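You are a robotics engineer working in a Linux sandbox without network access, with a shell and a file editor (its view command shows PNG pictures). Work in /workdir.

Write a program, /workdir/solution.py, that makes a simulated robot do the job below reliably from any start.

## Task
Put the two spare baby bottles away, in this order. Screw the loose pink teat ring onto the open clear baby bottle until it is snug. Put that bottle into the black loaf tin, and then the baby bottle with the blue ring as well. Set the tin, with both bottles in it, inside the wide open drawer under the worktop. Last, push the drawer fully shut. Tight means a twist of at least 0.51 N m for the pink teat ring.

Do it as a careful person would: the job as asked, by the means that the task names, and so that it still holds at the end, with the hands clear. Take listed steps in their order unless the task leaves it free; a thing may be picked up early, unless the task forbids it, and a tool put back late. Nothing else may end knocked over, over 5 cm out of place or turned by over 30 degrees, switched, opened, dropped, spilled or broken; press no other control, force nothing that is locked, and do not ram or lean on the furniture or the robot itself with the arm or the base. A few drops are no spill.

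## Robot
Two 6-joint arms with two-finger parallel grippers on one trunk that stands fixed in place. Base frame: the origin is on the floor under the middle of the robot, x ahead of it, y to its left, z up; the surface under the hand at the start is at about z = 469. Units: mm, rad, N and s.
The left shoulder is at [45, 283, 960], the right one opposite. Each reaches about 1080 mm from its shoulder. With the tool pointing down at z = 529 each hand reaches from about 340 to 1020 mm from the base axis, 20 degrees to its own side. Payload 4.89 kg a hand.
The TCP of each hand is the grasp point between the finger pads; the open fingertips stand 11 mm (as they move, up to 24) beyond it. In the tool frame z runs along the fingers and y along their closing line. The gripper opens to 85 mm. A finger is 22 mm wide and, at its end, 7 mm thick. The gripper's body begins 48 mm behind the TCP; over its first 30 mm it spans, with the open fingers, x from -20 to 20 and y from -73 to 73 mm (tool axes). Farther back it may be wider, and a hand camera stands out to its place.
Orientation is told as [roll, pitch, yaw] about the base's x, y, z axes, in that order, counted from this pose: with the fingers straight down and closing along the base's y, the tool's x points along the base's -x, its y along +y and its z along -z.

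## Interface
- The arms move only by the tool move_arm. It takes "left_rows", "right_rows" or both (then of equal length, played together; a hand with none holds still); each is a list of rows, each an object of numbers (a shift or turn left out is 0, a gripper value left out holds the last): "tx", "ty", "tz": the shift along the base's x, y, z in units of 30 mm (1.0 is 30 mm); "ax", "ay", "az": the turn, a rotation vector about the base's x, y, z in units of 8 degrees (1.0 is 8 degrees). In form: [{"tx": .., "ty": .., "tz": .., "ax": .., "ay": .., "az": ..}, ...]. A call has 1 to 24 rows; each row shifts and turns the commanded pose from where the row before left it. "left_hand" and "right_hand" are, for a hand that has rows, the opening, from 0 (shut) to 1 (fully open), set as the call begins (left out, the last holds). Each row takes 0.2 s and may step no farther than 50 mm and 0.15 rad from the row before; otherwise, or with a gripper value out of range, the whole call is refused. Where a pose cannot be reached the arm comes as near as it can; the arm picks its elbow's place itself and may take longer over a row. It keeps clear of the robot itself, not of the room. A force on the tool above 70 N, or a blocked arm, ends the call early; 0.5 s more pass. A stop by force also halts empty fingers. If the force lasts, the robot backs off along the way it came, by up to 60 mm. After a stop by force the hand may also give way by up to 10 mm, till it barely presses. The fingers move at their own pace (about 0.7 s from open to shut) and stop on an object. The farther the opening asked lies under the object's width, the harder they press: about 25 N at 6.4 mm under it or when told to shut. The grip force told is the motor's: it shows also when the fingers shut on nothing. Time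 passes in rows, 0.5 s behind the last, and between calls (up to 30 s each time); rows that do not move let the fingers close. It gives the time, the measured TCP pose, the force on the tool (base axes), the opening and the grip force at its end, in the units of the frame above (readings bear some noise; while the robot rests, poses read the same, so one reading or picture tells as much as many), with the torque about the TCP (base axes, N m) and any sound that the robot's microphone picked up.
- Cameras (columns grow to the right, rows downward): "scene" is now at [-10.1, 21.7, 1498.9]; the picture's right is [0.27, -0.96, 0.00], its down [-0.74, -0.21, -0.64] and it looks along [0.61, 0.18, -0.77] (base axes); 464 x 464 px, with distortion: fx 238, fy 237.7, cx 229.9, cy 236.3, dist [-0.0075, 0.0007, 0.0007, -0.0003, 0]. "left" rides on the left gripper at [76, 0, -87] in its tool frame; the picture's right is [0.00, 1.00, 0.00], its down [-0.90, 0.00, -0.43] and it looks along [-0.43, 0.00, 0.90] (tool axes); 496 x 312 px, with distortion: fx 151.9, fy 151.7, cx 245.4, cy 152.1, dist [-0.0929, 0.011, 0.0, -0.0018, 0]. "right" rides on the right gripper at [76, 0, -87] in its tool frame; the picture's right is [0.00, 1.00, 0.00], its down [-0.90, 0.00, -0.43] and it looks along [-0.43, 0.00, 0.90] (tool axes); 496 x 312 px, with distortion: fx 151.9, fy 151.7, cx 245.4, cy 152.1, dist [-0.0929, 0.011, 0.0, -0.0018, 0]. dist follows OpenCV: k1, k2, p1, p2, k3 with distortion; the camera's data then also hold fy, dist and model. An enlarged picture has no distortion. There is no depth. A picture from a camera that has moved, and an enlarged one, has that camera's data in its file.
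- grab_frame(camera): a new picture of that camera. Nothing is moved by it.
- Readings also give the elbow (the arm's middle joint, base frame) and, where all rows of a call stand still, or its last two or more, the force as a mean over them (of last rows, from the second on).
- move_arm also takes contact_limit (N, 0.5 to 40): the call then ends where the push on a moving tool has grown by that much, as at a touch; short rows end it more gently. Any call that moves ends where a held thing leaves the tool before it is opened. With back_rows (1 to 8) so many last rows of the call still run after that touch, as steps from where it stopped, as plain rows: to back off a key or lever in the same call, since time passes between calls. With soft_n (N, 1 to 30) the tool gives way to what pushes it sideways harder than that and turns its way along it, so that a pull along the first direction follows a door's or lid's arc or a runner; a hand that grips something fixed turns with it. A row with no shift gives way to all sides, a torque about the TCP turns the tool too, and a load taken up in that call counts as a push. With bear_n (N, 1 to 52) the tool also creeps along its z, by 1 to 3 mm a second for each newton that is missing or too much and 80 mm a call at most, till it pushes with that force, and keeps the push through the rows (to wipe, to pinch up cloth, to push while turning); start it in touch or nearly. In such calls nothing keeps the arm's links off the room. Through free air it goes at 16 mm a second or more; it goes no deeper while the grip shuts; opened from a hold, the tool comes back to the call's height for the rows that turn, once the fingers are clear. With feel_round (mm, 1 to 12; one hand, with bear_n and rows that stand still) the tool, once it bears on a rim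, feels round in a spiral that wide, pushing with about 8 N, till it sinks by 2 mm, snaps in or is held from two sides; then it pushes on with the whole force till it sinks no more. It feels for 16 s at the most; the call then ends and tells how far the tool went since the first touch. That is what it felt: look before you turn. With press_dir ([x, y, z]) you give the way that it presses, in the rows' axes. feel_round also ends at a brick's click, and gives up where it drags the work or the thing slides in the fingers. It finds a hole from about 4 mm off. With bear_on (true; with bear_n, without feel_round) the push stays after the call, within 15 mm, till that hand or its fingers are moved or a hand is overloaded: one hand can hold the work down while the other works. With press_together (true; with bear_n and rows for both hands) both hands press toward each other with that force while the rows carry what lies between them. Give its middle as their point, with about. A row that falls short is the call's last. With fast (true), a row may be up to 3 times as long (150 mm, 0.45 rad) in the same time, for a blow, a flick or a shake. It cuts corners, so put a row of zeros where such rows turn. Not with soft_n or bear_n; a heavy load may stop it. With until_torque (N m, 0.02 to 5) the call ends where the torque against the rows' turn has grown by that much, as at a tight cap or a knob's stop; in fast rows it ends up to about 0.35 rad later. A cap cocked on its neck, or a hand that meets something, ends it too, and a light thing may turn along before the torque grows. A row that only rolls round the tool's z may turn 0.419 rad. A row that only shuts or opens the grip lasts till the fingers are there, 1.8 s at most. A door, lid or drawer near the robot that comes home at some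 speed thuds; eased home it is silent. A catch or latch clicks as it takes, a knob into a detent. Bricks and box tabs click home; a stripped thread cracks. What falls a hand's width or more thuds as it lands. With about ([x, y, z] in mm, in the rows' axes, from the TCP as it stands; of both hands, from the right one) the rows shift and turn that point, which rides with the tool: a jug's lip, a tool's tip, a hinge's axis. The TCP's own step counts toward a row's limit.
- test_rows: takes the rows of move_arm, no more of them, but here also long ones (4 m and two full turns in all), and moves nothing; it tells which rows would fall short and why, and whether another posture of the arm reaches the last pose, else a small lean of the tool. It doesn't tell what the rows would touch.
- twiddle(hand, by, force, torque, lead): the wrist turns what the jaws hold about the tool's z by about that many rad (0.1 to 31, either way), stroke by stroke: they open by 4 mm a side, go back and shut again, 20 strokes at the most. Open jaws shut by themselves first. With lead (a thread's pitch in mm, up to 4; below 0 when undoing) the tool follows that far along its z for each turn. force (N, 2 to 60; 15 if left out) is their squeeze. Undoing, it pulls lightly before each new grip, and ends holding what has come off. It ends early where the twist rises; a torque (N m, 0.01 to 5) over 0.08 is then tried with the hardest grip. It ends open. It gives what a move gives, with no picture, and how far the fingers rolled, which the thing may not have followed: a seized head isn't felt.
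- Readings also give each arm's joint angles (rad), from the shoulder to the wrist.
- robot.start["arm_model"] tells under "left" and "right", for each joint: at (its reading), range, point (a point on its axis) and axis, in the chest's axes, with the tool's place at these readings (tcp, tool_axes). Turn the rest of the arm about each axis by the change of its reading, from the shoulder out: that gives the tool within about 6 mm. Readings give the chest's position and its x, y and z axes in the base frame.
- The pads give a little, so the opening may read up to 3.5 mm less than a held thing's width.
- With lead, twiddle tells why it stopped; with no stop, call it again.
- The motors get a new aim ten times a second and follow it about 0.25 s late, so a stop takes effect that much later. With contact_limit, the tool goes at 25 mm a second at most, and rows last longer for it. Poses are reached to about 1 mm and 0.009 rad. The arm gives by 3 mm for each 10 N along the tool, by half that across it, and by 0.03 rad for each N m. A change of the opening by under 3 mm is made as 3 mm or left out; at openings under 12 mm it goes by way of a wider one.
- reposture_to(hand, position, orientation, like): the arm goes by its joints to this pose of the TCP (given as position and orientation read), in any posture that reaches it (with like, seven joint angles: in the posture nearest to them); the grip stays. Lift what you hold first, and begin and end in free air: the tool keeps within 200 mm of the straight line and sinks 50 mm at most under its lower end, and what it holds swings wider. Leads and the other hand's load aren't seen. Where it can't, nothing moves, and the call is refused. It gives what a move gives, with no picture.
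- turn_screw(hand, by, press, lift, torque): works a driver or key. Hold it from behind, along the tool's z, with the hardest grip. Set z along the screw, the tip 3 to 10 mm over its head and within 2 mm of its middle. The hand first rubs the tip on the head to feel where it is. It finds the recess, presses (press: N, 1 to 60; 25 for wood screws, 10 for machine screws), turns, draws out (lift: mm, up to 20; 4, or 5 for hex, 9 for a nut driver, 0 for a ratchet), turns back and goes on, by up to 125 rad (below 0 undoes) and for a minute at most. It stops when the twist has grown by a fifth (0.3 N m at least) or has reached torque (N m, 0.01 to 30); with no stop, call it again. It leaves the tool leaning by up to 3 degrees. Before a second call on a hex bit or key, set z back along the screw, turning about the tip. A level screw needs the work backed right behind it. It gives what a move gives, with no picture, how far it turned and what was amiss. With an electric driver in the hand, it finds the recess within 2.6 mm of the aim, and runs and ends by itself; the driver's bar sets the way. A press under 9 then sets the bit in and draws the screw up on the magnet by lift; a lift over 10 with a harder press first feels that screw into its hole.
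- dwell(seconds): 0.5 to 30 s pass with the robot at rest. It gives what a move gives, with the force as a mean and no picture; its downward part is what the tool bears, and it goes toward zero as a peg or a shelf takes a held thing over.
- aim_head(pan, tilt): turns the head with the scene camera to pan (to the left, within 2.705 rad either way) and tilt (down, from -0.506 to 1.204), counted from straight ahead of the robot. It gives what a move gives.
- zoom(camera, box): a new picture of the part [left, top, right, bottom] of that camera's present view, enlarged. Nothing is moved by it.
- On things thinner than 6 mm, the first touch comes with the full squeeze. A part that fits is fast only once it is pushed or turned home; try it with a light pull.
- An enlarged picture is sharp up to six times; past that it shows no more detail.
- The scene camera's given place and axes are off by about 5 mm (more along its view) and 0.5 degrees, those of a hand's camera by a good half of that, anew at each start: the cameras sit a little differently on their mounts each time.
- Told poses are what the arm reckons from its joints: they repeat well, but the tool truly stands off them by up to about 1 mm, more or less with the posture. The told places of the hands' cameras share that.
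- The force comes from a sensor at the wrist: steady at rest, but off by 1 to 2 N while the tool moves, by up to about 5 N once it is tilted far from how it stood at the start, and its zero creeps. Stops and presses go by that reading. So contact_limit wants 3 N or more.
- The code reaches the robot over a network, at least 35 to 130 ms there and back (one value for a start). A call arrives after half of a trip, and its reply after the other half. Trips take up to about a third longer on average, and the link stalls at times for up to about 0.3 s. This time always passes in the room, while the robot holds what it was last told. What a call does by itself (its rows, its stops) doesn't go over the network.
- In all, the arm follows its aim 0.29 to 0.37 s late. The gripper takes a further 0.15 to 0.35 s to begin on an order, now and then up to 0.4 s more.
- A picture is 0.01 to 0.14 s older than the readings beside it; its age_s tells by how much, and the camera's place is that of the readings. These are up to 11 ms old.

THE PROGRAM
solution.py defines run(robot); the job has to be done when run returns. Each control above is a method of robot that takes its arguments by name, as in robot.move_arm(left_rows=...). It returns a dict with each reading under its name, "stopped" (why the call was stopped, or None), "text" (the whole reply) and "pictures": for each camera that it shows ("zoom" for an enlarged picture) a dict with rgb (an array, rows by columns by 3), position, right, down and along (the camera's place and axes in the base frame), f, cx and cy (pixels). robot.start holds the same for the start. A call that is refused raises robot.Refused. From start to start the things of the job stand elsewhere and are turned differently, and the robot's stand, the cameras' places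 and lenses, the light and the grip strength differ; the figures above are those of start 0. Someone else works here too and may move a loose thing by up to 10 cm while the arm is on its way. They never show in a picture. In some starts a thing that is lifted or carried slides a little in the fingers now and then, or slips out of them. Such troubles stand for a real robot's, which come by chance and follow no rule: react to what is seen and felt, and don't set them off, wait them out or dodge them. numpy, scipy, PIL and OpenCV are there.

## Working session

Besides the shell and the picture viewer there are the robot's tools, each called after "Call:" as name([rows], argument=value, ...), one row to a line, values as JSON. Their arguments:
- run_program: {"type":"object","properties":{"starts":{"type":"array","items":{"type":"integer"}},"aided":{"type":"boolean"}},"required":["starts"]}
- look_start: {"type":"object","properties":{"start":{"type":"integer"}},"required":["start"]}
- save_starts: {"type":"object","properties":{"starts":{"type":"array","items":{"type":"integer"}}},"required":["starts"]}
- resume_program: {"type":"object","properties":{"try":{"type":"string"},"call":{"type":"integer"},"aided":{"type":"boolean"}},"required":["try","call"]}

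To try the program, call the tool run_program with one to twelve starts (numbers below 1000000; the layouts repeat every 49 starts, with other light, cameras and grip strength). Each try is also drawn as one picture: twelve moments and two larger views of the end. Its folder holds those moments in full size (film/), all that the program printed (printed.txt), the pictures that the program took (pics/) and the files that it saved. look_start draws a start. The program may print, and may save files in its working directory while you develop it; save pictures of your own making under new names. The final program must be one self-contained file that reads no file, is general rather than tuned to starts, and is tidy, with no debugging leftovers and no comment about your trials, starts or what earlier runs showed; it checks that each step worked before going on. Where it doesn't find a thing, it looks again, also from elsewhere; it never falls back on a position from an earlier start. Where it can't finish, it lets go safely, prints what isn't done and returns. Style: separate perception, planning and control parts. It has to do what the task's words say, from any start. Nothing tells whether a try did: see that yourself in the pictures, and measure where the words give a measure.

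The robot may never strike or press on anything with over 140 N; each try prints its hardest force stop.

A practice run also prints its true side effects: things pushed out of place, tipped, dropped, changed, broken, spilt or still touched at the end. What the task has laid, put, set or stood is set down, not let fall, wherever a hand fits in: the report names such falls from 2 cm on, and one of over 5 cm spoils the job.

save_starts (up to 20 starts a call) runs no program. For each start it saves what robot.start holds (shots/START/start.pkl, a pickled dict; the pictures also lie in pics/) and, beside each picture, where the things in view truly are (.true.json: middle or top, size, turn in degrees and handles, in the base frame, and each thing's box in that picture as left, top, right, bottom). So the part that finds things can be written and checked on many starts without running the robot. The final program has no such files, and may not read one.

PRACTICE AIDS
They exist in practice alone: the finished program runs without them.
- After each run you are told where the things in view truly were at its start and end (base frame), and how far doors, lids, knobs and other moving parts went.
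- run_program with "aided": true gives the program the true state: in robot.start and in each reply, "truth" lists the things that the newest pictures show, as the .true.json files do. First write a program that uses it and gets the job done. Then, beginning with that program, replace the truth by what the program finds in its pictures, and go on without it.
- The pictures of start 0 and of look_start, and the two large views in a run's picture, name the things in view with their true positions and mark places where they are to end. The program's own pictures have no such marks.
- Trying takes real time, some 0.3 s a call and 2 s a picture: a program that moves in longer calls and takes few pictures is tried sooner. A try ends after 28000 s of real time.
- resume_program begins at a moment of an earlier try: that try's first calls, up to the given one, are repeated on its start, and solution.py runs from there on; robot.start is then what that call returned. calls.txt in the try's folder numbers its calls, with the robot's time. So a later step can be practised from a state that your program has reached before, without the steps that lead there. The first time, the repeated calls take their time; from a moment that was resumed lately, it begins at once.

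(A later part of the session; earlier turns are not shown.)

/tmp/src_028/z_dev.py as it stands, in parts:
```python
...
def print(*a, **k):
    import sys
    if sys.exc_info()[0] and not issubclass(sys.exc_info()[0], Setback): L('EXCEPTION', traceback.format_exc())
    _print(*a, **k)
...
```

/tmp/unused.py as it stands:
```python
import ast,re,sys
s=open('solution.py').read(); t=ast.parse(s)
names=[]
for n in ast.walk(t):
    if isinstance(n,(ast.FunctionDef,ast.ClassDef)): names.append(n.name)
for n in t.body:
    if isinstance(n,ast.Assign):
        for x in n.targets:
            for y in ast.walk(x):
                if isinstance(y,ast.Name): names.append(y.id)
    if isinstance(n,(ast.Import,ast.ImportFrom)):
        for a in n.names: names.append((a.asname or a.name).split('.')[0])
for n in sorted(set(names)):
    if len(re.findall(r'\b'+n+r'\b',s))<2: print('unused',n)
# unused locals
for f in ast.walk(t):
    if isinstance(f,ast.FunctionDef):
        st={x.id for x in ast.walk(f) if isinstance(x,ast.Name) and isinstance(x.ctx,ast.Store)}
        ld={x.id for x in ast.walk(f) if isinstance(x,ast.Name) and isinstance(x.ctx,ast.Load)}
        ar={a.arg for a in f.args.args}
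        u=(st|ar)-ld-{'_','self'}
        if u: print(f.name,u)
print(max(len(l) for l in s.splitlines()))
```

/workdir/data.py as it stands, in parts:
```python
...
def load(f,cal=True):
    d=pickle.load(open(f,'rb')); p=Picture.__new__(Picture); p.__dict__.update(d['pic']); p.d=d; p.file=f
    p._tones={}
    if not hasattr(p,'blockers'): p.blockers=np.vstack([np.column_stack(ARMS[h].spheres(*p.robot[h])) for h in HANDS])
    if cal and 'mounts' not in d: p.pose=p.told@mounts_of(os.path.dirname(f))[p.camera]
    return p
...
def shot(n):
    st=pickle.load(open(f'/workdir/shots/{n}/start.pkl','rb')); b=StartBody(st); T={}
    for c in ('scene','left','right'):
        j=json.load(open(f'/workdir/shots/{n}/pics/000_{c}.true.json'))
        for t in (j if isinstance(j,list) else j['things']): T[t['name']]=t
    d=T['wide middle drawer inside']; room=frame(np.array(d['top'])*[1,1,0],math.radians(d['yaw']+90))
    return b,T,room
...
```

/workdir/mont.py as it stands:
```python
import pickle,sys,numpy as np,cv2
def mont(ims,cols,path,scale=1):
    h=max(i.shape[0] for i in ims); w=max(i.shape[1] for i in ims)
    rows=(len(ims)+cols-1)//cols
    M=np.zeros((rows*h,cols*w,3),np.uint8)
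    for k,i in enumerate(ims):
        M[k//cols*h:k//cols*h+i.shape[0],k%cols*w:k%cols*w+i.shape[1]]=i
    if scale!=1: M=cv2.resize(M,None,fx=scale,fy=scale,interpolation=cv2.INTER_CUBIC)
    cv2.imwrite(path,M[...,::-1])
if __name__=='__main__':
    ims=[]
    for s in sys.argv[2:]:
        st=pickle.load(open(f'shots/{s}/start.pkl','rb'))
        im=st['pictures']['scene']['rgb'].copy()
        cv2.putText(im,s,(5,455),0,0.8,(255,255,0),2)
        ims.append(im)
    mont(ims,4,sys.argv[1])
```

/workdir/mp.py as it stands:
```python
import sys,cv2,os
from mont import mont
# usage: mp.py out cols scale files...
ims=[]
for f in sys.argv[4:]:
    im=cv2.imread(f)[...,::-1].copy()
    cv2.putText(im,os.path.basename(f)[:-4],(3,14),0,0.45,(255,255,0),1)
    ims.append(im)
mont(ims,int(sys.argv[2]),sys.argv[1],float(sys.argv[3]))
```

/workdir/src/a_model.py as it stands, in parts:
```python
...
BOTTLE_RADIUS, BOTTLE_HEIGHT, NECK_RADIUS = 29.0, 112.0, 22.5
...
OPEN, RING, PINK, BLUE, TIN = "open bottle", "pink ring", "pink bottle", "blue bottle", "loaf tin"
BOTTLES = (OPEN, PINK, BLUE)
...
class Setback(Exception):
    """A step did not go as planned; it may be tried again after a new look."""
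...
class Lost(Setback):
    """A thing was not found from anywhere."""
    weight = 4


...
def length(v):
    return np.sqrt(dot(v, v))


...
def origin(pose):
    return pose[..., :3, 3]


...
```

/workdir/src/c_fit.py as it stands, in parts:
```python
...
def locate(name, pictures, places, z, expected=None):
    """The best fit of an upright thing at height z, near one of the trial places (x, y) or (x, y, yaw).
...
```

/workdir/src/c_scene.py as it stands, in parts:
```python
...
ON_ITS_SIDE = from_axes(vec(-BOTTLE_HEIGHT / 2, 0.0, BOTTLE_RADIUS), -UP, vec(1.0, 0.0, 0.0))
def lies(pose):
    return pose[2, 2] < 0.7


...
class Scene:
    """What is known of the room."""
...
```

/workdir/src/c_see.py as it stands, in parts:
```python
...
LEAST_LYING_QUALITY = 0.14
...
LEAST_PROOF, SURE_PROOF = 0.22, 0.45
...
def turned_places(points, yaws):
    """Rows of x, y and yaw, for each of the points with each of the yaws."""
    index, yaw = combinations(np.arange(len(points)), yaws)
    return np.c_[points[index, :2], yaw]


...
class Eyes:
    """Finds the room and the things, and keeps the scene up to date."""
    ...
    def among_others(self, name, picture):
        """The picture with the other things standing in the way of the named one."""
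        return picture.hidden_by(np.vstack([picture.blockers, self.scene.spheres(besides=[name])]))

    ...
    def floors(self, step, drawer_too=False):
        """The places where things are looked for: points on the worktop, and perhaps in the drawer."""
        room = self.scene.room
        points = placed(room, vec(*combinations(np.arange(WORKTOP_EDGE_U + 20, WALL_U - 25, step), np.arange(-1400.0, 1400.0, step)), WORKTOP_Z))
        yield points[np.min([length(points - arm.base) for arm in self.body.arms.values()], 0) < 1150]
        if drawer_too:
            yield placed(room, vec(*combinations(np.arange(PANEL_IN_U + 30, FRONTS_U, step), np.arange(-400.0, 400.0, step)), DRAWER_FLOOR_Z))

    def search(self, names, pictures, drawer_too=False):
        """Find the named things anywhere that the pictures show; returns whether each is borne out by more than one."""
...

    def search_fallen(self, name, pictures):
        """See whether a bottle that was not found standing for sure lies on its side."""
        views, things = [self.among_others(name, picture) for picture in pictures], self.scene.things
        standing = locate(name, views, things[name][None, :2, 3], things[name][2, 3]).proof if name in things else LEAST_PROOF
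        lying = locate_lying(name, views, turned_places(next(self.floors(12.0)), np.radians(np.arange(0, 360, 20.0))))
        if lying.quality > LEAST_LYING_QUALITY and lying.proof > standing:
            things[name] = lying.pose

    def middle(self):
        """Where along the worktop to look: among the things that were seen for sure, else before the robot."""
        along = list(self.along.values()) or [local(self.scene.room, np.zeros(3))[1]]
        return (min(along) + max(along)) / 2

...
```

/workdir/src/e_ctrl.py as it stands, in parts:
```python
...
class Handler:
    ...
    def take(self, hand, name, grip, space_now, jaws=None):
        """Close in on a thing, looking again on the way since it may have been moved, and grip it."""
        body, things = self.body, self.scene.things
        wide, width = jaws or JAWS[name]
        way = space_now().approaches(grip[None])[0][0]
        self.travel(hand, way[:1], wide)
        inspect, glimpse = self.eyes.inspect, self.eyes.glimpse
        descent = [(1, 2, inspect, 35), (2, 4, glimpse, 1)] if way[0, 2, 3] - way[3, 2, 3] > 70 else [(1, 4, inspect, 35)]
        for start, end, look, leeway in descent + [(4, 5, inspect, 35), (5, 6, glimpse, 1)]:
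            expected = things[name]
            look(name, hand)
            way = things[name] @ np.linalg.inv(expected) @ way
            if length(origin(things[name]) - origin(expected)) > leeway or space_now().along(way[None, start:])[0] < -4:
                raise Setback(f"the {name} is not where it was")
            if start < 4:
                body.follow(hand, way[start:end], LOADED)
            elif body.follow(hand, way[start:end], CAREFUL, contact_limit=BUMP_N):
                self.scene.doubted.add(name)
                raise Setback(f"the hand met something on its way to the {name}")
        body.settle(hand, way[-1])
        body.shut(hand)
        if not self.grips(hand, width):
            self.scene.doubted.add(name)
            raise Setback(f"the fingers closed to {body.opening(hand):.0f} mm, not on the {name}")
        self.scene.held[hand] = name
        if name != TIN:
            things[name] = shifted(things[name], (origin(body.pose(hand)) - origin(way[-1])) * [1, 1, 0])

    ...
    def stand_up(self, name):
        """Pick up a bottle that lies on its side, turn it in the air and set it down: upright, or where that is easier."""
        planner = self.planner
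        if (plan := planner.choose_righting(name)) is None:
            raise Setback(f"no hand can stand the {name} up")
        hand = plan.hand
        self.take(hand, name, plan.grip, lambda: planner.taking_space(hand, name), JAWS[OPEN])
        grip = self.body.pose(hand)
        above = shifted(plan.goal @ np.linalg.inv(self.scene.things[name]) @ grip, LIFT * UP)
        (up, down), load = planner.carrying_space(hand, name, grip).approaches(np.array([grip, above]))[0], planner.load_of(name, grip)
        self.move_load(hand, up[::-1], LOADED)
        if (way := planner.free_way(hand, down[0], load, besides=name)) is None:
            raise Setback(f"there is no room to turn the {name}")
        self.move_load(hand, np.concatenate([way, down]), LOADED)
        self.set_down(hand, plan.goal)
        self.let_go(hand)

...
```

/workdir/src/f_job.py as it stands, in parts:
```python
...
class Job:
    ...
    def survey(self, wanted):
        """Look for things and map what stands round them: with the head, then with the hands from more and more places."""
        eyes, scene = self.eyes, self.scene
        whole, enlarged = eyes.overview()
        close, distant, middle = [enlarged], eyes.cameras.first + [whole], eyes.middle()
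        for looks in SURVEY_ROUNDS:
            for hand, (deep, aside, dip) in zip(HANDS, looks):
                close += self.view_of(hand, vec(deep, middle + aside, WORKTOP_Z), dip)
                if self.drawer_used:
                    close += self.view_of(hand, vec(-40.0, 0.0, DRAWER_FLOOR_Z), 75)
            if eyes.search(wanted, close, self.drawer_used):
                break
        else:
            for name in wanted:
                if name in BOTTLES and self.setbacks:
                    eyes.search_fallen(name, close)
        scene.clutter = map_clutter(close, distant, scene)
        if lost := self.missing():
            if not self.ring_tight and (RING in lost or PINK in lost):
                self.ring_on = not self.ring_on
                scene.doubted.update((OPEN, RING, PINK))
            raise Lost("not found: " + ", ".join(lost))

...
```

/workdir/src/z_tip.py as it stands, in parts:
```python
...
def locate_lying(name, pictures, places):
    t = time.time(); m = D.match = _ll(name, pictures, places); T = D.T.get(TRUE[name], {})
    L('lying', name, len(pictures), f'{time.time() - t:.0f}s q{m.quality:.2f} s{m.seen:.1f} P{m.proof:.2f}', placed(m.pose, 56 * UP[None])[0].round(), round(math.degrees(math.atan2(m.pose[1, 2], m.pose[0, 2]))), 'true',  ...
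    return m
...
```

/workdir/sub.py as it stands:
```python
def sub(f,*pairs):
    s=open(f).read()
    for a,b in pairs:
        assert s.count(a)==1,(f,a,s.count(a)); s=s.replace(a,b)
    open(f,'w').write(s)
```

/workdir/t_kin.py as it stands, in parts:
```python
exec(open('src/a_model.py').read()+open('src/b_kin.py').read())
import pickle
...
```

View /workdir/runs/030_start215413/film.png

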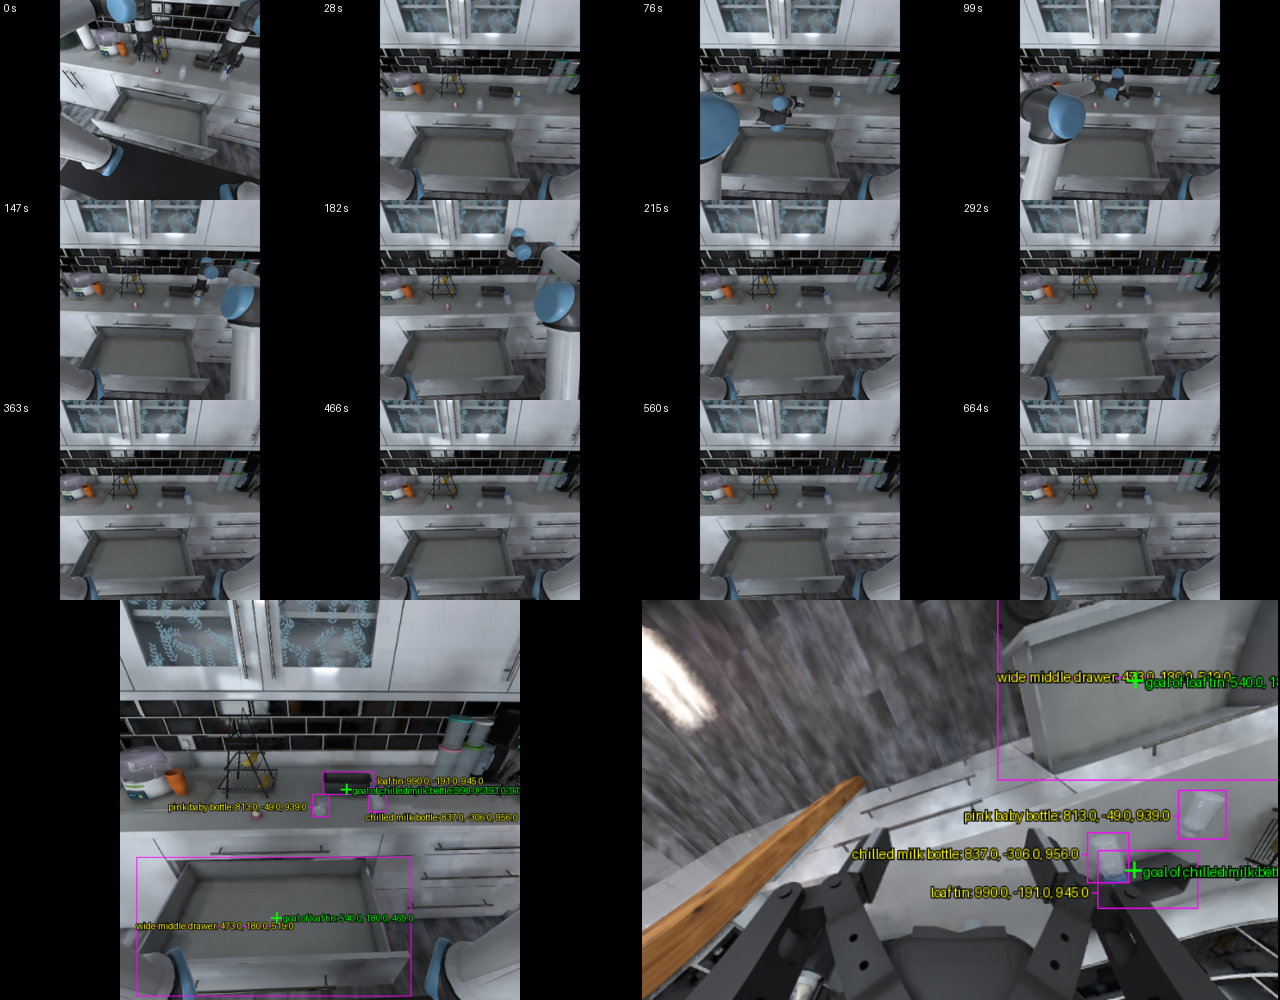

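```bash
cd /workdir && python3 - <<'E'
from sub import sub
s=open('src/c_see.py').read()
a=s.index("    def search_fallen"); b=s.index("    def middle")
s=s[:a]+'''    def search_fallen(self, names, pictures, anywhere):
        """See whether the named bottles lie on their sides: anywhere, or else where they seemed to stand."""
        scene, found = self.scene, []
        for name in names:
            views, points, to_beat = [self.among_others(name, picture) for picture in pictures], next(self.floors(12.0)), SURE_PROOF
            if name in scene.things:
                foot = origin(scene.things[name])
                to_beat = max(to_beat, locate(name, views, foot[None, :2], foot[2]).proof)
                points = points[anywhere | (length(points - foot) < 70)]
            if len(points):
                match = locate_lying(name, views, turned_places(points, np.radians(np.arange(0, 360, 20.0))))
                if match.quality > LEAST_LYING_QUALITY and match.proof > to_beat:
                    found.append((name, match))
        taken = []
        for name, match in sorted(found, key=lambda pair: -pair[1].proof):
            middle = origin(match.pose @ np.linalg.inv(ON_ITS_SIDE))
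            if all(length(middle - other) > 1.5 * BOTTLE_RADIUS for other in taken):
                scene.things[name] = match.pose
                taken.append(middle)

'''+s[b:]
open('src/c_see.py','w').write(s)
sub('src/f_job.py',
('''            if eyes.search(wanted, close, self.drawer_used):
                break
        else:
            for name in wanted:
                if name in BOTTLES and self.setbacks:
                    eyes.search_fallen(name, close)
''','''            if sure := eyes.search(wanted, close, self.drawer_used):
                break
        if self.setbacks:
            eyes.search_fallen([name for name in wanted if name in BOTTLES], close, anywhere=not sure)
'''))
sub('src/e_ctrl.py',
('raise Setback(f"no hand can stand the {name} up")','raise Lost(f"no hand can stand the {name} up")'),
('''        descent = [(1, 2, inspect, 35), (2, 4, glimpse, 1)] if way[0, 2, 3] - way[3, 2, 3] > 70 else [(1, 4, inspect, 35)]
''','''        # The hand comes down beside the open bottle, so it looks once more while it is still above the neck.
        descent = [(1, 2, inspect, 35), (2, 4, glimpse, 1)] if name == OPEN else [(1, 4, inspect, 35)]
'''))
sub('src/a_model.py',('"""A thing was not found from anywhere."""','"""A thing cannot be found, or got at, from anywhere."""'))
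E
./build.sh real && python3 /tmp/unused.py; cat > t_fall.py <<'E'
from data import *
r=sys.argv[1]; F=sorted(glob.glob(f'runs/{r}/p*.pkl')); n0=int(sys.argv[2]); 
P=[load(f) for f in F]; W=[p for p in P if p.file.endswith('survey.pkl')]
W=[p for p in W if int(os.path.basename(p.file)[1:4])>=n0][1:4]; print([os.path.basename(p.file) for p in W])
E=Eyes.__new__(Eyes); E.body=shot(0)[0]; E.along={}; E.scene=Scene(W[0].d['room']); names=[TIN,BLUE,RING,OPEN]
t=time.time(); sure=E.search(names,W); E.search_fallen([BLUE,OPEN],W,anywhere=bool(int(sys.argv[3])))
print(r,sure,{k:(origin(v).round().tolist(),bool(lies(v))) for k,v in E.scene.things.items()},f'{time.time()-t:.0f}s')
E
export OMP_NUM_THREADS=1 OPENBLAS_NUM_THREADS=1; ls runs/030_start215413/*survey.pkl | xargs -n1 basename | head -24 | tr '\n' ' '; (timeout 60 python3 t_fall.py 030_start215413 6 0 > /tmp/a.txt 2>&1; timeout 40 python3 fake.py 0 48 >> /tmp/a.txt 2>&1 ) & (timeout 70 python3 t_fall.py 030_start215413 25 1 > /tmp/b.txt 2>&1); wait; cat /tmp/a.txt /tmp/b.txt; python3 -c "
import random
random.seed(1231)
out=[];used=set()
while len(out)<10:
    s=random.randrange(1000,999999)
    if s%49 not in used: used.add(s%49); out.append(s)
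print(out,[s%49 for s in out])"
```

```text
148
p006_survey.pkl p007_survey.pkl p008_survey.pkl p009_survey.pkl p010_survey.pkl p011_survey.pkl p026_survey.pkl p027_survey.pkl p028_survey.pkl p029_survey.pkl p030_survey.pkl p031_survey.pkl p032_survey.pkl p033_survey.pkl p035_survey.pkl p036_survey.pkl p037_survey.pkl p038_survey.pkl p039_survey.pkl p040_survey.pkl p041_survey.pkl p042_survey.pkl p045_survey.pkl p046_survey.pkl ['p007_survey.pkl', 'p008_survey.pkl', 'p009_survey.pkl']
030_start215413 True {'loaf tin': ([989.0, -192.0, 910.0], False), 'blue bottle': ([808.0, -310.0, 910.0], False), 'pink ring': ([773.0, 238.0, 910.0], False), 'open bottle': ([735.0, 17.0, 910.0], False)} 8s
48 13s T339 c119 Ll Lr ob:rp25r35 pr:lp90r35 pb:rp60r35 bb:rp30r35 lt:lp77r20 | Done
['p027_survey.pkl', 'p028_survey.pkl', 'p029_survey.pkl']
030_start215413 False {'loaf tin': ([992.0, -193.0, 910.0], False), 'pink ring': ([770.0, 239.0, 910.0], False), 'open bottle': ([759.0, -33.0, 939.0], True)} 29s
[398180, 603935, 270007, 36415, 436907, 668191, 237015, 541512, 967350, 192236] [6, 10, 17, 8, 23, 27, 2, 13, 41, 9]
xargs: basename: terminated by signal 13
```

```bash
cd /workdir && cp solution.py sol_031.py && rm -rf /tmp/src_031 && cp -r src /tmp/src_031 && grep -c "truth\|pickle" solution.py
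```

```text
0
```

Call:
run_program(starts=[398180,603935,270007,36415,436907,668191,237015,541512,967350,192236])

```text
start 398180: the program ran to its end; ended at 511 s after 239 calls; force stops 0; side effects: none; picture: runs/031_start398180/film.png
truly, at the start (base frame, mm): pink baby bottle middle [860.0, 59.0, 966.0], turned 4.0 degrees; loaf tin top [1035.0, -20.0, 914.0], turned 53.0 degrees; chilled milk bottle middle [868.0, -392.0, 966.0], turned 68.0 degrees; loaf tin middle [1035.0, -20.0, 945.0], turned 53.0 degrees; wide middle drawer inside top [590.0, 180.0, 469.0], turned -90.0 degrees; wide middle drawer middle [523.0, 180.0, 519.0], slid to 420.0 (shut 0.0, open 420.0)
truly, at the end (base frame, mm): pink baby bottle middle [1014.0, 137.0, 529.0], turned -62.0 degrees; chilled milk bottle middle [893.0, 105.0, 529.0], turned 1.0 degrees; loaf tin middle [953.0, 121.0, 504.0], turned 15.0 degrees; wide middle drawer middle [943.0, 180.0, 519.0], slid to -0.0 (shut 0.0, open 420.0)
truly, parts that move: wide middle drawer slides from 0 (shut) to 420 (open) mm: 420 at the start, -0 to 420 on the way, -0 at the end; wide top drawer slides from 0 (shut) to 420 (open) mm: 0 at the start, 0 to 0 on the way, 0 at the end
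Done.

start 603935: the program ran to its end; ended at 481 s after 237 calls; force stops 0; side effects: none; picture: runs/031_start603935/film.png
truly, at the start (base frame, mm): pink baby bottle middle [970.0, 99.0, 966.0], turned -169.0 degrees; loaf tin top [945.0, -90.0, 914.0], turned 9.0 degrees; chilled milk bottle middle [886.0, -457.0, 966.0], turned 141.0 degrees; loaf tin middle [945.0, -90.0, 945.0], turned 9.0 degrees; wide middle drawer inside top [640.0, 230.0, 469.0], turned -90.0 degrees; wide middle drawer middle [573.0, 230.0, 519.0], slid to 420.0 (shut 0.0, open 420.0)
truly, at the end (base frame, mm): pink baby bottle middle [1076.0, 68.0, 529.0], turned 131.0 degrees; chilled milk bottle middle [944.0, 35.0, 529.0], turned 87.0 degrees; loaf tin middle [1007.0, 49.0, 504.0], turned 15.0 degrees; wide middle drawer middle [993.0, 230.0, 519.0], slid to -0.0 (shut 0.0, open 420.0)
truly, parts that move: wide middle drawer slides from 0 (shut) to 420 (open) mm: 420 at the start, -0 to 420 on the way, -0 at the end; wide top drawer slides from 0 (shut) to 420 (open) mm: 0 at the start, 0 to 0 on the way, 0 at the end; baby top drawer slides from 0 (shut) to 420 (open) mm: 0 at the start, 0 to 0 on the way, 0 at the end
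Done.

start 270007: the program ran to its end; ended at 303 s after 92 calls; force stops 0; side effects: none; picture: runs/031_start270007/film.png
truly, at the start (base frame, mm): pink baby bottle middle [848.0, -797.0, 966.0], turned 172.0 degrees; loaf tin top [727.0, -868.0, 914.0], turned 133.0 degrees; chilled milk bottle middle [442.0, -658.0, 966.0], turned 104.0 degrees; loaf tin middle [727.0, -868.0, 945.0], turned 133.0 degrees; wide middle drawer inside top [474.0, -290.0, 469.0], turned -135.0 degrees; wide middle drawer middle [426.0, -242.0, 519.0], slid to 420.0 (shut 0.0, open 420.0); blue teat ring middle [442.0, -658.0, 1037.0], turned 104.0 degrees; pink teat ring middle [679.0, -410.0, 935.0], turned -135.0 degrees; banana middle [875.0, -546.0, 1087.0]; banana middle [840.0, -573.0, 956.0]; wire fruit stand middle [902.0, -527.0, 1106.0], turned -135.0 degrees
truly, at the end (base frame, mm): pink baby bottle middle [727.0, -722.0, 939.0], turned -111.0 degrees; chilled milk bottle middle [442.0, -658.0, 966.0], turned 104.0 degrees; loaf tin middle [727.0, -868.0, 945.0], turned 133.0 degrees; wide middle drawer inside top [474.0, -290.0, 469.0], turned -135.0 degrees; wide middle drawer middle [426.0, -242.0, 519.0], slid to 420.0 (shut 0.0, open 420.0); blue teat ring middle [442.0, -658.0, 1037.0], turned 104.0 degrees; pink teat ring middle [679.0, -410.0, 935.0], turned -135.0 degrees; banana middle [875.0, -546.0, 1087.0]; banana middle [840.0, -573.0, 956.0]; wire fruit stand middle [902.0, -527.0, 1106.0], turned -135.0 degrees
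truly, parts that move: wide middle drawer slides from 0 (shut) to 420 (open) mm: 420 at the start, 420 to 420 on the way, 420 at the end; wide top drawer slides from 0 (shut) to 420 (open) mm: 0 at the start, 0 to 0 on the way, 0 at the end; steriliser start button slides from 0 (shut) to 3 (open) mm: -0 at the start, -0 to -0 on the way, -0 at the end; steriliser lid turns from 0 (shut) to 88 (open) degrees: -0 at the start, -0 to -0 on the way, -0 at the end
Setback: the open bottle slipped out of the fingers
Setback: no hand can stand the open bottle up
Setback: no hand can stand the open bottle up
Setback: no hand can stand the open bottle up
Setback: no hand can stand the open bottle up
Not done: screw the pink ring on; put the pink bottle into the tin; put the blue bottle into the tin; set the tin in the drawer; push the drawer shut

start 36415: the program ran to its end; ended at 509 s after 241 calls; force stops 0; side effects: none; picture: runs/031_start36415/film.png
truly, at the start (base frame, mm): pink baby bottle middle [904.0, 59.0, 966.0], turned 140.0 degrees; loaf tin top [884.0, -140.0, 914.0], turned 22.0 degrees; chilled milk bottle middle [1033.0, -317.0, 966.0], turned 127.0 degrees; loaf tin middle [884.0, -140.0, 945.0], turned 22.0 degrees; wide middle drawer inside top [590.0, 230.0, 469.0], turned -90.0 degrees; wide middle drawer middle [523.0, 230.0, 519.0], slid to 420.0 (shut 0.0, open 420.0)
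truly, at the end (base frame, mm): pink baby bottle middle [1016.0, 131.0, 529.0], turned 86.0 degrees; chilled milk bottle middle [893.0, 98.0, 529.0], turned 75.0 degrees; loaf tin middle [956.0, 113.0, 504.0], turned 15.0 degrees; wide middle drawer middle [943.0, 230.0, 519.0], slid to -0.0 (shut 0.0, open 420.0)
truly, parts that move: wide middle drawer slides from 0 (shut) to 420 (open) mm: 420 at the start, -0 to 420 on the way, -0 at the end; wide top drawer slides from 0 (shut) to 420 (open) mm: 0 at the start, 0 to 0 on the way, 0 at the end
Done.

start 436907: the program ran to its end; ended at 444 s after 211 calls; force stops 0; side effects: none; picture: runs/031_start436907/film.png
truly, at the start (base frame, mm): pink baby bottle middle [728.0, -545.0, 966.0], turned 31.0 degrees; chilled milk bottle middle [339.0, -967.0, 966.0], turned -102.0 degrees; loaf tin middle [644.0, -859.0, 945.0], turned 90.0 degrees; wide middle drawer inside top [509.0, -325.0, 469.0], turned -135.0 degrees; wide middle drawer middle [462.0, -278.0, 519.0], slid to 420.0 (shut 0.0, open 420.0)
truly, at the end (base frame, mm): pink baby bottle middle [825.0, -588.0, 529.0], turned 92.0 degrees; chilled milk bottle middle [700.0, -586.0, 529.0], turned -11.0 degrees; loaf tin middle [764.0, -585.0, 504.0], turned 180.0 degrees; wide middle drawer middle [759.0, -575.0, 519.0], slid to -0.0 (shut 0.0, open 420.0)
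truly, parts that move: wide middle drawer slides from 0 (shut) to 420 (open) mm: 420 at the start, -0 to 420 on the way, -0 at the end; wide top drawer slides from 0 (shut) to 420 (open) mm: 0 at the start, 0 to 0 on the way, 0 at the end; steriliser start button slides from 0 (shut) to 3 (open) mm: -0 at the start, -0 to -0 on the way, -0 at the end
Done.

start 668191: the program ran to its end; ended at 546 s after 278 calls; force stops 0; side effects: none; picture: runs/031_start668191/film.png
truly, at the start (base frame, mm): pink baby bottle middle [840.0, -154.0, 966.0], turned 3.0 degrees; chilled milk bottle middle [1061.0, -248.0, 966.0], turned -151.0 degrees; loaf tin middle [787.0, -339.0, 945.0], turned 85.0 degrees; wide middle drawer inside top [590.0, 180.0, 469.0], turned -90.0 degrees; wide middle drawer middle [523.0, 180.0, 519.0], slid to 420.0 (shut 0.0, open 420.0)
truly, at the end (base frame, mm): pink baby bottle middle [913.0, 239.0, 529.0], turned -6.0 degrees; chilled milk bottle middle [879.0, 118.0, 529.0], turned -160.0 degrees; loaf tin middle [899.0, 179.0, 504.0], turned 75.0 degrees; wide middle drawer middle [943.0, 180.0, 519.0], slid to -0.0 (shut 0.0, open 420.0)
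truly, parts that move: wide middle drawer slides from 0 (shut) to 420 (open) mm: 420 at the start, -0 to 420 on the way, -0 at the end; wide top drawer slides from 0 (shut) to 420 (open) mm: 0 at the start, 0 to 0 on the way, 0 at the end
Setback: the pink ring slipped out of the fingers
Done.

start 237015: the program ran to its end; ended at 582 s after 283 calls; force stops 0; side effects: none; picture: runs/031_start237015/film.png
truly, at the start (base frame, mm): pink baby bottle middle [955.0, 152.0, 966.0], turned 162.0 degrees; loaf tin top [965.0, -157.0, 914.0], turned -2.0 degrees; chilled milk bottle middle [756.0, -422.0, 966.0], turned 125.0 degrees; loaf tin middle [965.0, -157.0, 945.0], turned -2.0 degrees; wide middle drawer inside top [540.0, 230.0, 469.0], turned -90.0 degrees; wide middle drawer middle [473.0, 230.0, 519.0], slid to 420.0 (shut 0.0, open 420.0); blue teat ring middle [756.0, -422.0, 1037.0], turned 125.0 degrees; pink teat ring middle [770.0, 290.0, 935.0], turned -90.0 degrees
truly, at the end (base frame, mm): pink baby bottle middle [962.0, 221.0, 529.0], turned -180.0 degrees; chilled milk bottle middle [842.0, 222.0, 529.0], turned 167.0 degrees; loaf tin middle [899.0, 225.0, 504.0], turned 0.0 degrees; wide middle drawer middle [893.0, 230.0, 519.0], slid to -0.0 (shut 0.0, open 420.0)
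truly, parts that move: wide middle drawer slides from 0 (shut) to 420 (open) mm: 420 at the start, -0 to 420 on the way, -0 at the end; wide top drawer slides from 0 (shut) to 420 (open) mm: 0 at the start, 0 to 0 on the way, 0 at the end
Setback: the open bottle is not where it was
Done.

start 541512: the program ran to its end; ended at 514 s after 239 calls; force stops 0; side effects: none; picture: runs/031_start541512/film.png
truly, at the start (base frame, mm): pink baby bottle middle [823.0, 57.0, 966.0], turned -131.0 degrees; loaf tin top [1038.0, -189.0, 914.0], turned -39.0 degrees; chilled milk bottle middle [864.0, -497.0, 966.0], turned 87.0 degrees; loaf tin middle [1038.0, -189.0, 945.0], turned -39.0 degrees; wide middle drawer inside top [540.0, 130.0, 469.0], turned -90.0 degrees; wide middle drawer middle [473.0, 130.0, 519.0], slid to 420.0 (shut 0.0, open 420.0); pink teat ring middle [770.0, 190.0, 935.0], turned -90.0 degrees
truly, at the end (base frame, mm): pink baby bottle middle [968.0, 126.0, 529.0], turned -75.0 degrees; chilled milk bottle middle [841.0, 125.0, 529.0], turned 141.0 degrees; loaf tin middle [905.0, 127.0, 504.0], turned 0.0 degrees; wide middle drawer middle [893.0, 130.0, 519.0], slid to -0.0 (shut 0.0, open 420.0)
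truly, parts that move: wide middle drawer slides from 0 (shut) to 420 (open) mm: 420 at the start, -0 to 420 on the way, -0 at the end; wide top drawer slides from 0 (shut) to 420 (open) mm: 0 at the start, 0 to 0 on the way, 0 at the end
Done.

start 967350: the program ran to its end; ended at 535 s after 249 calls; force stops 0; side effects: none; picture: runs/031_start967350/film.png
truly, at the start (base frame, mm): pink baby bottle middle [834.0, 194.0, 966.0], turned -158.0 degrees; chilled milk bottle middle [1011.0, -218.0, 966.0], turned 123.0 degrees; loaf tin middle [1021.0, 32.0, 945.0], turned 133.0 degrees; wide middle drawer inside top [540.0, 230.0, 469.0], turned -90.0 degrees; wide middle drawer middle [473.0, 230.0, 519.0], slid to 420.0 (shut 0.0, open 420.0); pink teat ring middle [770.0, 290.0, 935.0], turned -90.0 degrees
truly, at the end (base frame, mm): pink baby bottle middle [961.0, 224.0, 529.0], turned -143.0 degrees; chilled milk bottle middle [842.0, 223.0, 529.0], turned 144.0 degrees; loaf tin middle [899.0, 226.0, 504.0], turned -180.0 degrees; wide middle drawer middle [893.0, 230.0, 519.0], slid to -0.0 (shut 0.0, open 420.0)
truly, parts that move: wide middle drawer slides from 0 (shut) to 420 (open) mm: 420 at the start, -0 to 420 on the way, -0 at the end; wide top drawer slides from 0 (shut) to 420 (open) mm: 0 at the start, 0 to 0 on the way, 0 at the end
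Setback: the loaf tin is not where it was
Setback: the blue bottle slipped out of the fingers
Done.

start 192236: the program ran to its end; ended at 405 s after 187 calls; force stops 0; side effects: none; picture: runs/031_start192236/film.png
truly, at the start (base frame, mm): pink baby bottle middle [735.0, 20.0, 966.0], turned 126.0 degrees; chilled milk bottle middle [811.0, -310.0, 966.0], turned 132.0 degrees; loaf tin middle [990.0, -191.0, 945.0], turned 84.0 degrees; wide middle drawer inside top [540.0, 180.0, 469.0], turned -90.0 degrees; wide middle drawer middle [473.0, 180.0, 519.0], slid to 420.0 (shut 0.0, open 420.0); blue teat ring middle [811.0, -310.0, 1037.0], turned 131.0 degrees; pink teat ring middle [770.0, 240.0, 935.0], turned -90.0 degrees
truly, at the end (base frame, mm): pink baby bottle middle [849.0, 98.0, 529.0], turned 46.0 degrees; chilled milk bottle middle [970.0, 130.0, 529.0], turned 62.0 degrees; loaf tin middle [907.0, 118.0, 504.0], turned 16.0 degrees; wide middle drawer middle [893.0, 180.0, 519.0], slid to -0.0 (shut 0.0, open 420.0)
truly, parts that move: wide middle drawer slides from 0 (shut) to 420 (open) mm: 420 at the start, -0 to 420 on the way, -0 at the end; wide top drawer slides from 0 (shut) to 420 (open) mm: 0 at the start, 0 to 0 on the way, 0 at the end
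Done.
```

```bash
cd /workdir; cmp solution.py runs/031_start192236/solution.py && echo "same file as was run"; python3 /tmp/unused.py; grep -n "#" solution.py | grep -v "====\|# ----" | cut -c1-170; grep -c "open(\|pickle\|truth" solution.py; for d in runs/031_*; do echo $d twiddles $(grep -c twiddle $d/calls.txt); done; F=""; for d in runs/031_*; do F="$F $(ls $d/pics/*_zoom.png | tail -1)"; done; python3 mp.py view/end031.png 5 0.6 $F; python3 - <<'E'
import glob,cv2,numpy as np
ims=[]
for d in sorted(glob.glob('runs/031_*')):
    im=cv2.resize(cv2.imread(sorted(glob.glob(d+'/film/*.png'))[-1]),(300,300),interpolation=cv2.INTER_AREA); cv2.putText(im,d.split('start')[1],(4,18),0,0.6,(0,255,255),2); ims.append(im)
cv2.imwrite('view/last031.png',np.vstack([np.hstack(ims[:5]),np.hstack(ims[5:])]))
E
```

```text
same file as was run
148
18:# Known sizes
21:# The fitted kitchen, in the room frame: the origin lies under the middle of the open
22:# drawer, u points into the cupboards and v to the left. Where it stands is found by sight.
37:# The things. Heights count from a thing's foot.
40:RING_TIGHT_Z = 101.5           # foot of a ring that is screwed home
41:RING_SEATED_Z = 104.0          # foot of a ring that has dropped over the neck
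44:TIN_SLOT = 62.0                # the bottles stand this far from the tin's middle
65:# Geometry
167:# Kinematics
206:        # Keep away from the stretched elbow and the straight wrist.
272:# Perception
275:# A bottle on its side, in an upright frame under its middle whose x points to its top.
335:    things: dict = field(default_factory=dict)     # the pose of each thing's foot
336:    held: dict = field(default_factory=dict)       # what each hand grips
337:    doubted: set = field(default_factory=set)      # things that were not where they should be
338:    pushed: float = 0.0                            # how far the drawer has gone in
490:# Tones: weights of red, green and blue. Patterns: weights of the left, the middle and the right of an edge.
504:    usual: float               # the contrast that counts half
566:# From, to, pattern, usual contrast, weight. A step is lighter on the left of its way.
620:# The edges of an open finger's pad in tool axes: from, to, weight.
719:# How well a thing's edges may fit where it is not.
727:    quality: float = 0.0       # how well its edges fit
728:    seen: float = 0.0          # how many pictures' worth of it is in view
729:    proof: float = 0.0         # by how much the fit beats chance, summed over the pictures
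897:LEAST_SEEN = 0.35              # a thing of which less is in view cannot be judged
898:LEAST_SLOPE = 0.24             # nor can one that is seen along a flatter line
924:        self.along = {}        # how far along the worktop things were seen for sure
1102:# Planning
1105:ENOUGH_ROOM = 35.0             # more clearance than this earns nothing
1109:STANDOFF = 75.0                # last straight stretch to a grip
1110:HOVER_Z = 1112.0               # from here the hand clears everything that may have been moved
1111:HOVER_STYLES = ((55, 0, 0), (55, 14, 40), (0, 0, 25), (0, 28, 70))     # least pitch, lean, pull toward the base
1120:# Opening on the way in, and about the opening that the thing gives when it is gripped.
1329:    # How far the tool has to tilt outward, and to stand in from the rim, for the tin to hang level.
1387:        self.slack = 0.0       # how much of the clutter map's generous outline may be used up
1643:        # The first bottle leaves the nearer place to the arm that will bring the second.
1817:# Control
1823:# Paces: the most that one row may shift and turn.
1928:        self.holds = {}        # for a hand that has lifted something, the tool's pose in that thing's frame
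1969:        # The hand comes down beside the open bottle, so it looks once more while it is still above the neck.
2123:# The job
2130:LEAST_THREAD_TURN = 2.5        # a ring that binds sooner sits askew
2131:LEAST_RING_DROP = 6.5          # and so does one that sinks less from the neck's rim
2134:# Rounds of looks at the worktop. For the left and the right hand: how deep into it, how far from the things' middle, the dip.
0
runs/031_start192236 twiddles 1
runs/031_start237015 twiddles 1
runs/031_start270007 twiddles 0
runs/031_start36415 twiddles 1
runs/031_start398180 twiddles 1
runs/031_start436907 twiddles 1
runs/031_start541512 twiddles 1
runs/031_start603935 twiddles 1
runs/031_start668191 twiddles 1
runs/031_start967350 twiddles 1
```

View /workdir/view/end031.png

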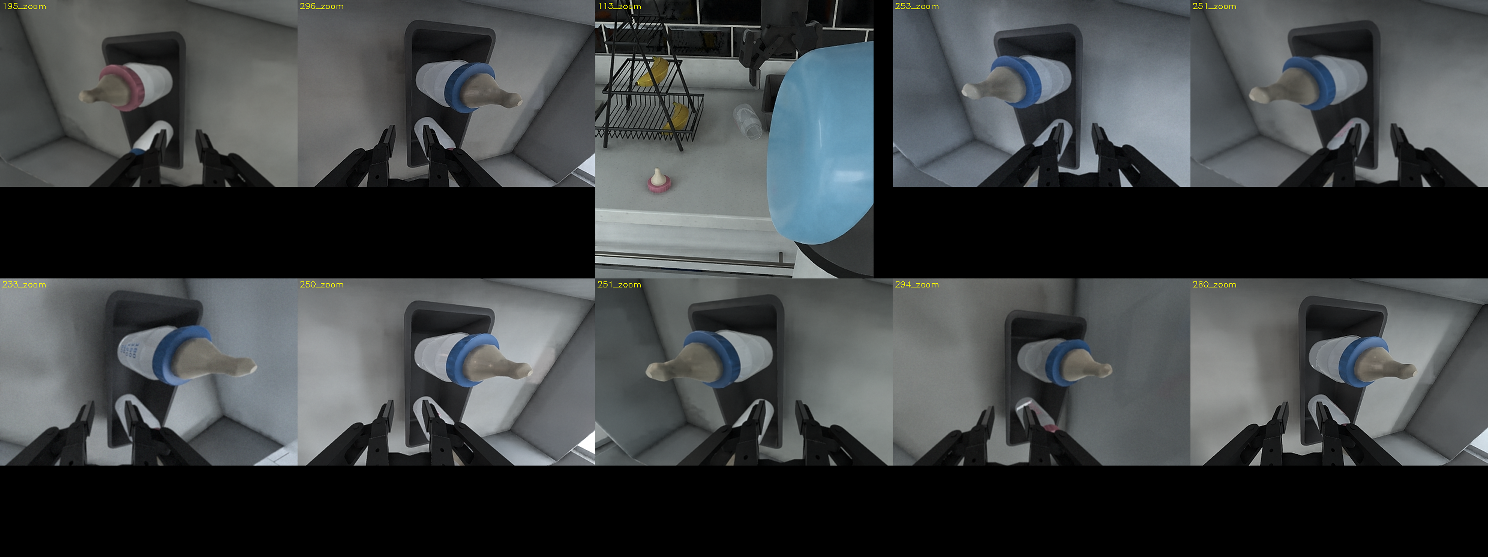

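View /workdir/view/last031.png

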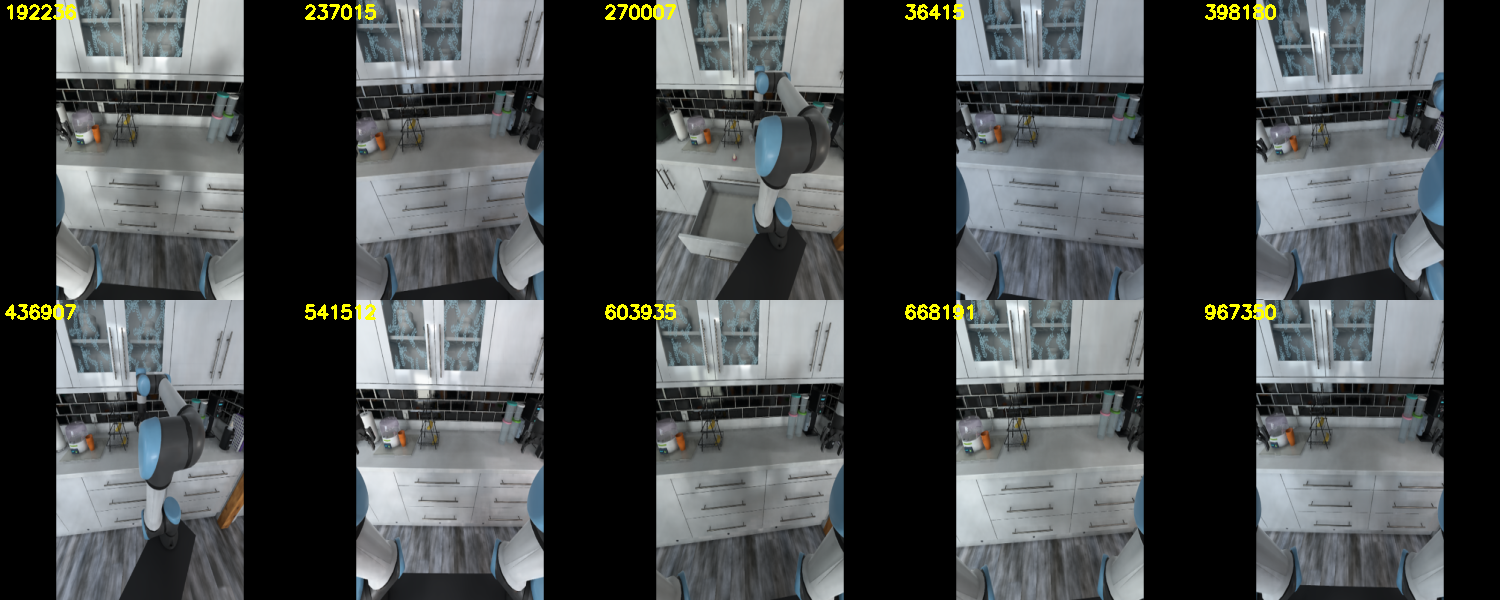

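View /workdir/runs/031_start270007/film.png

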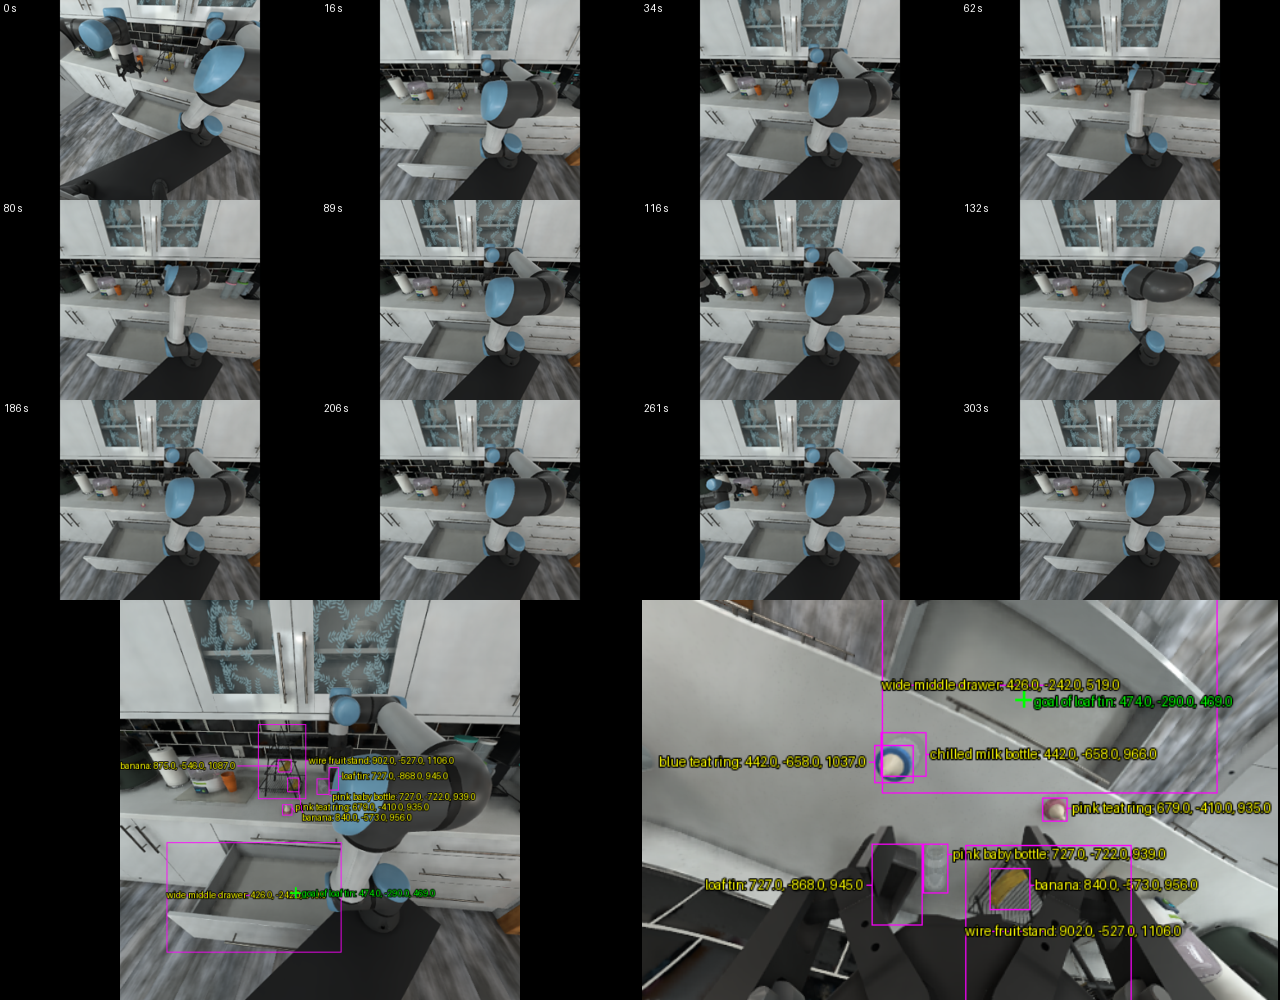

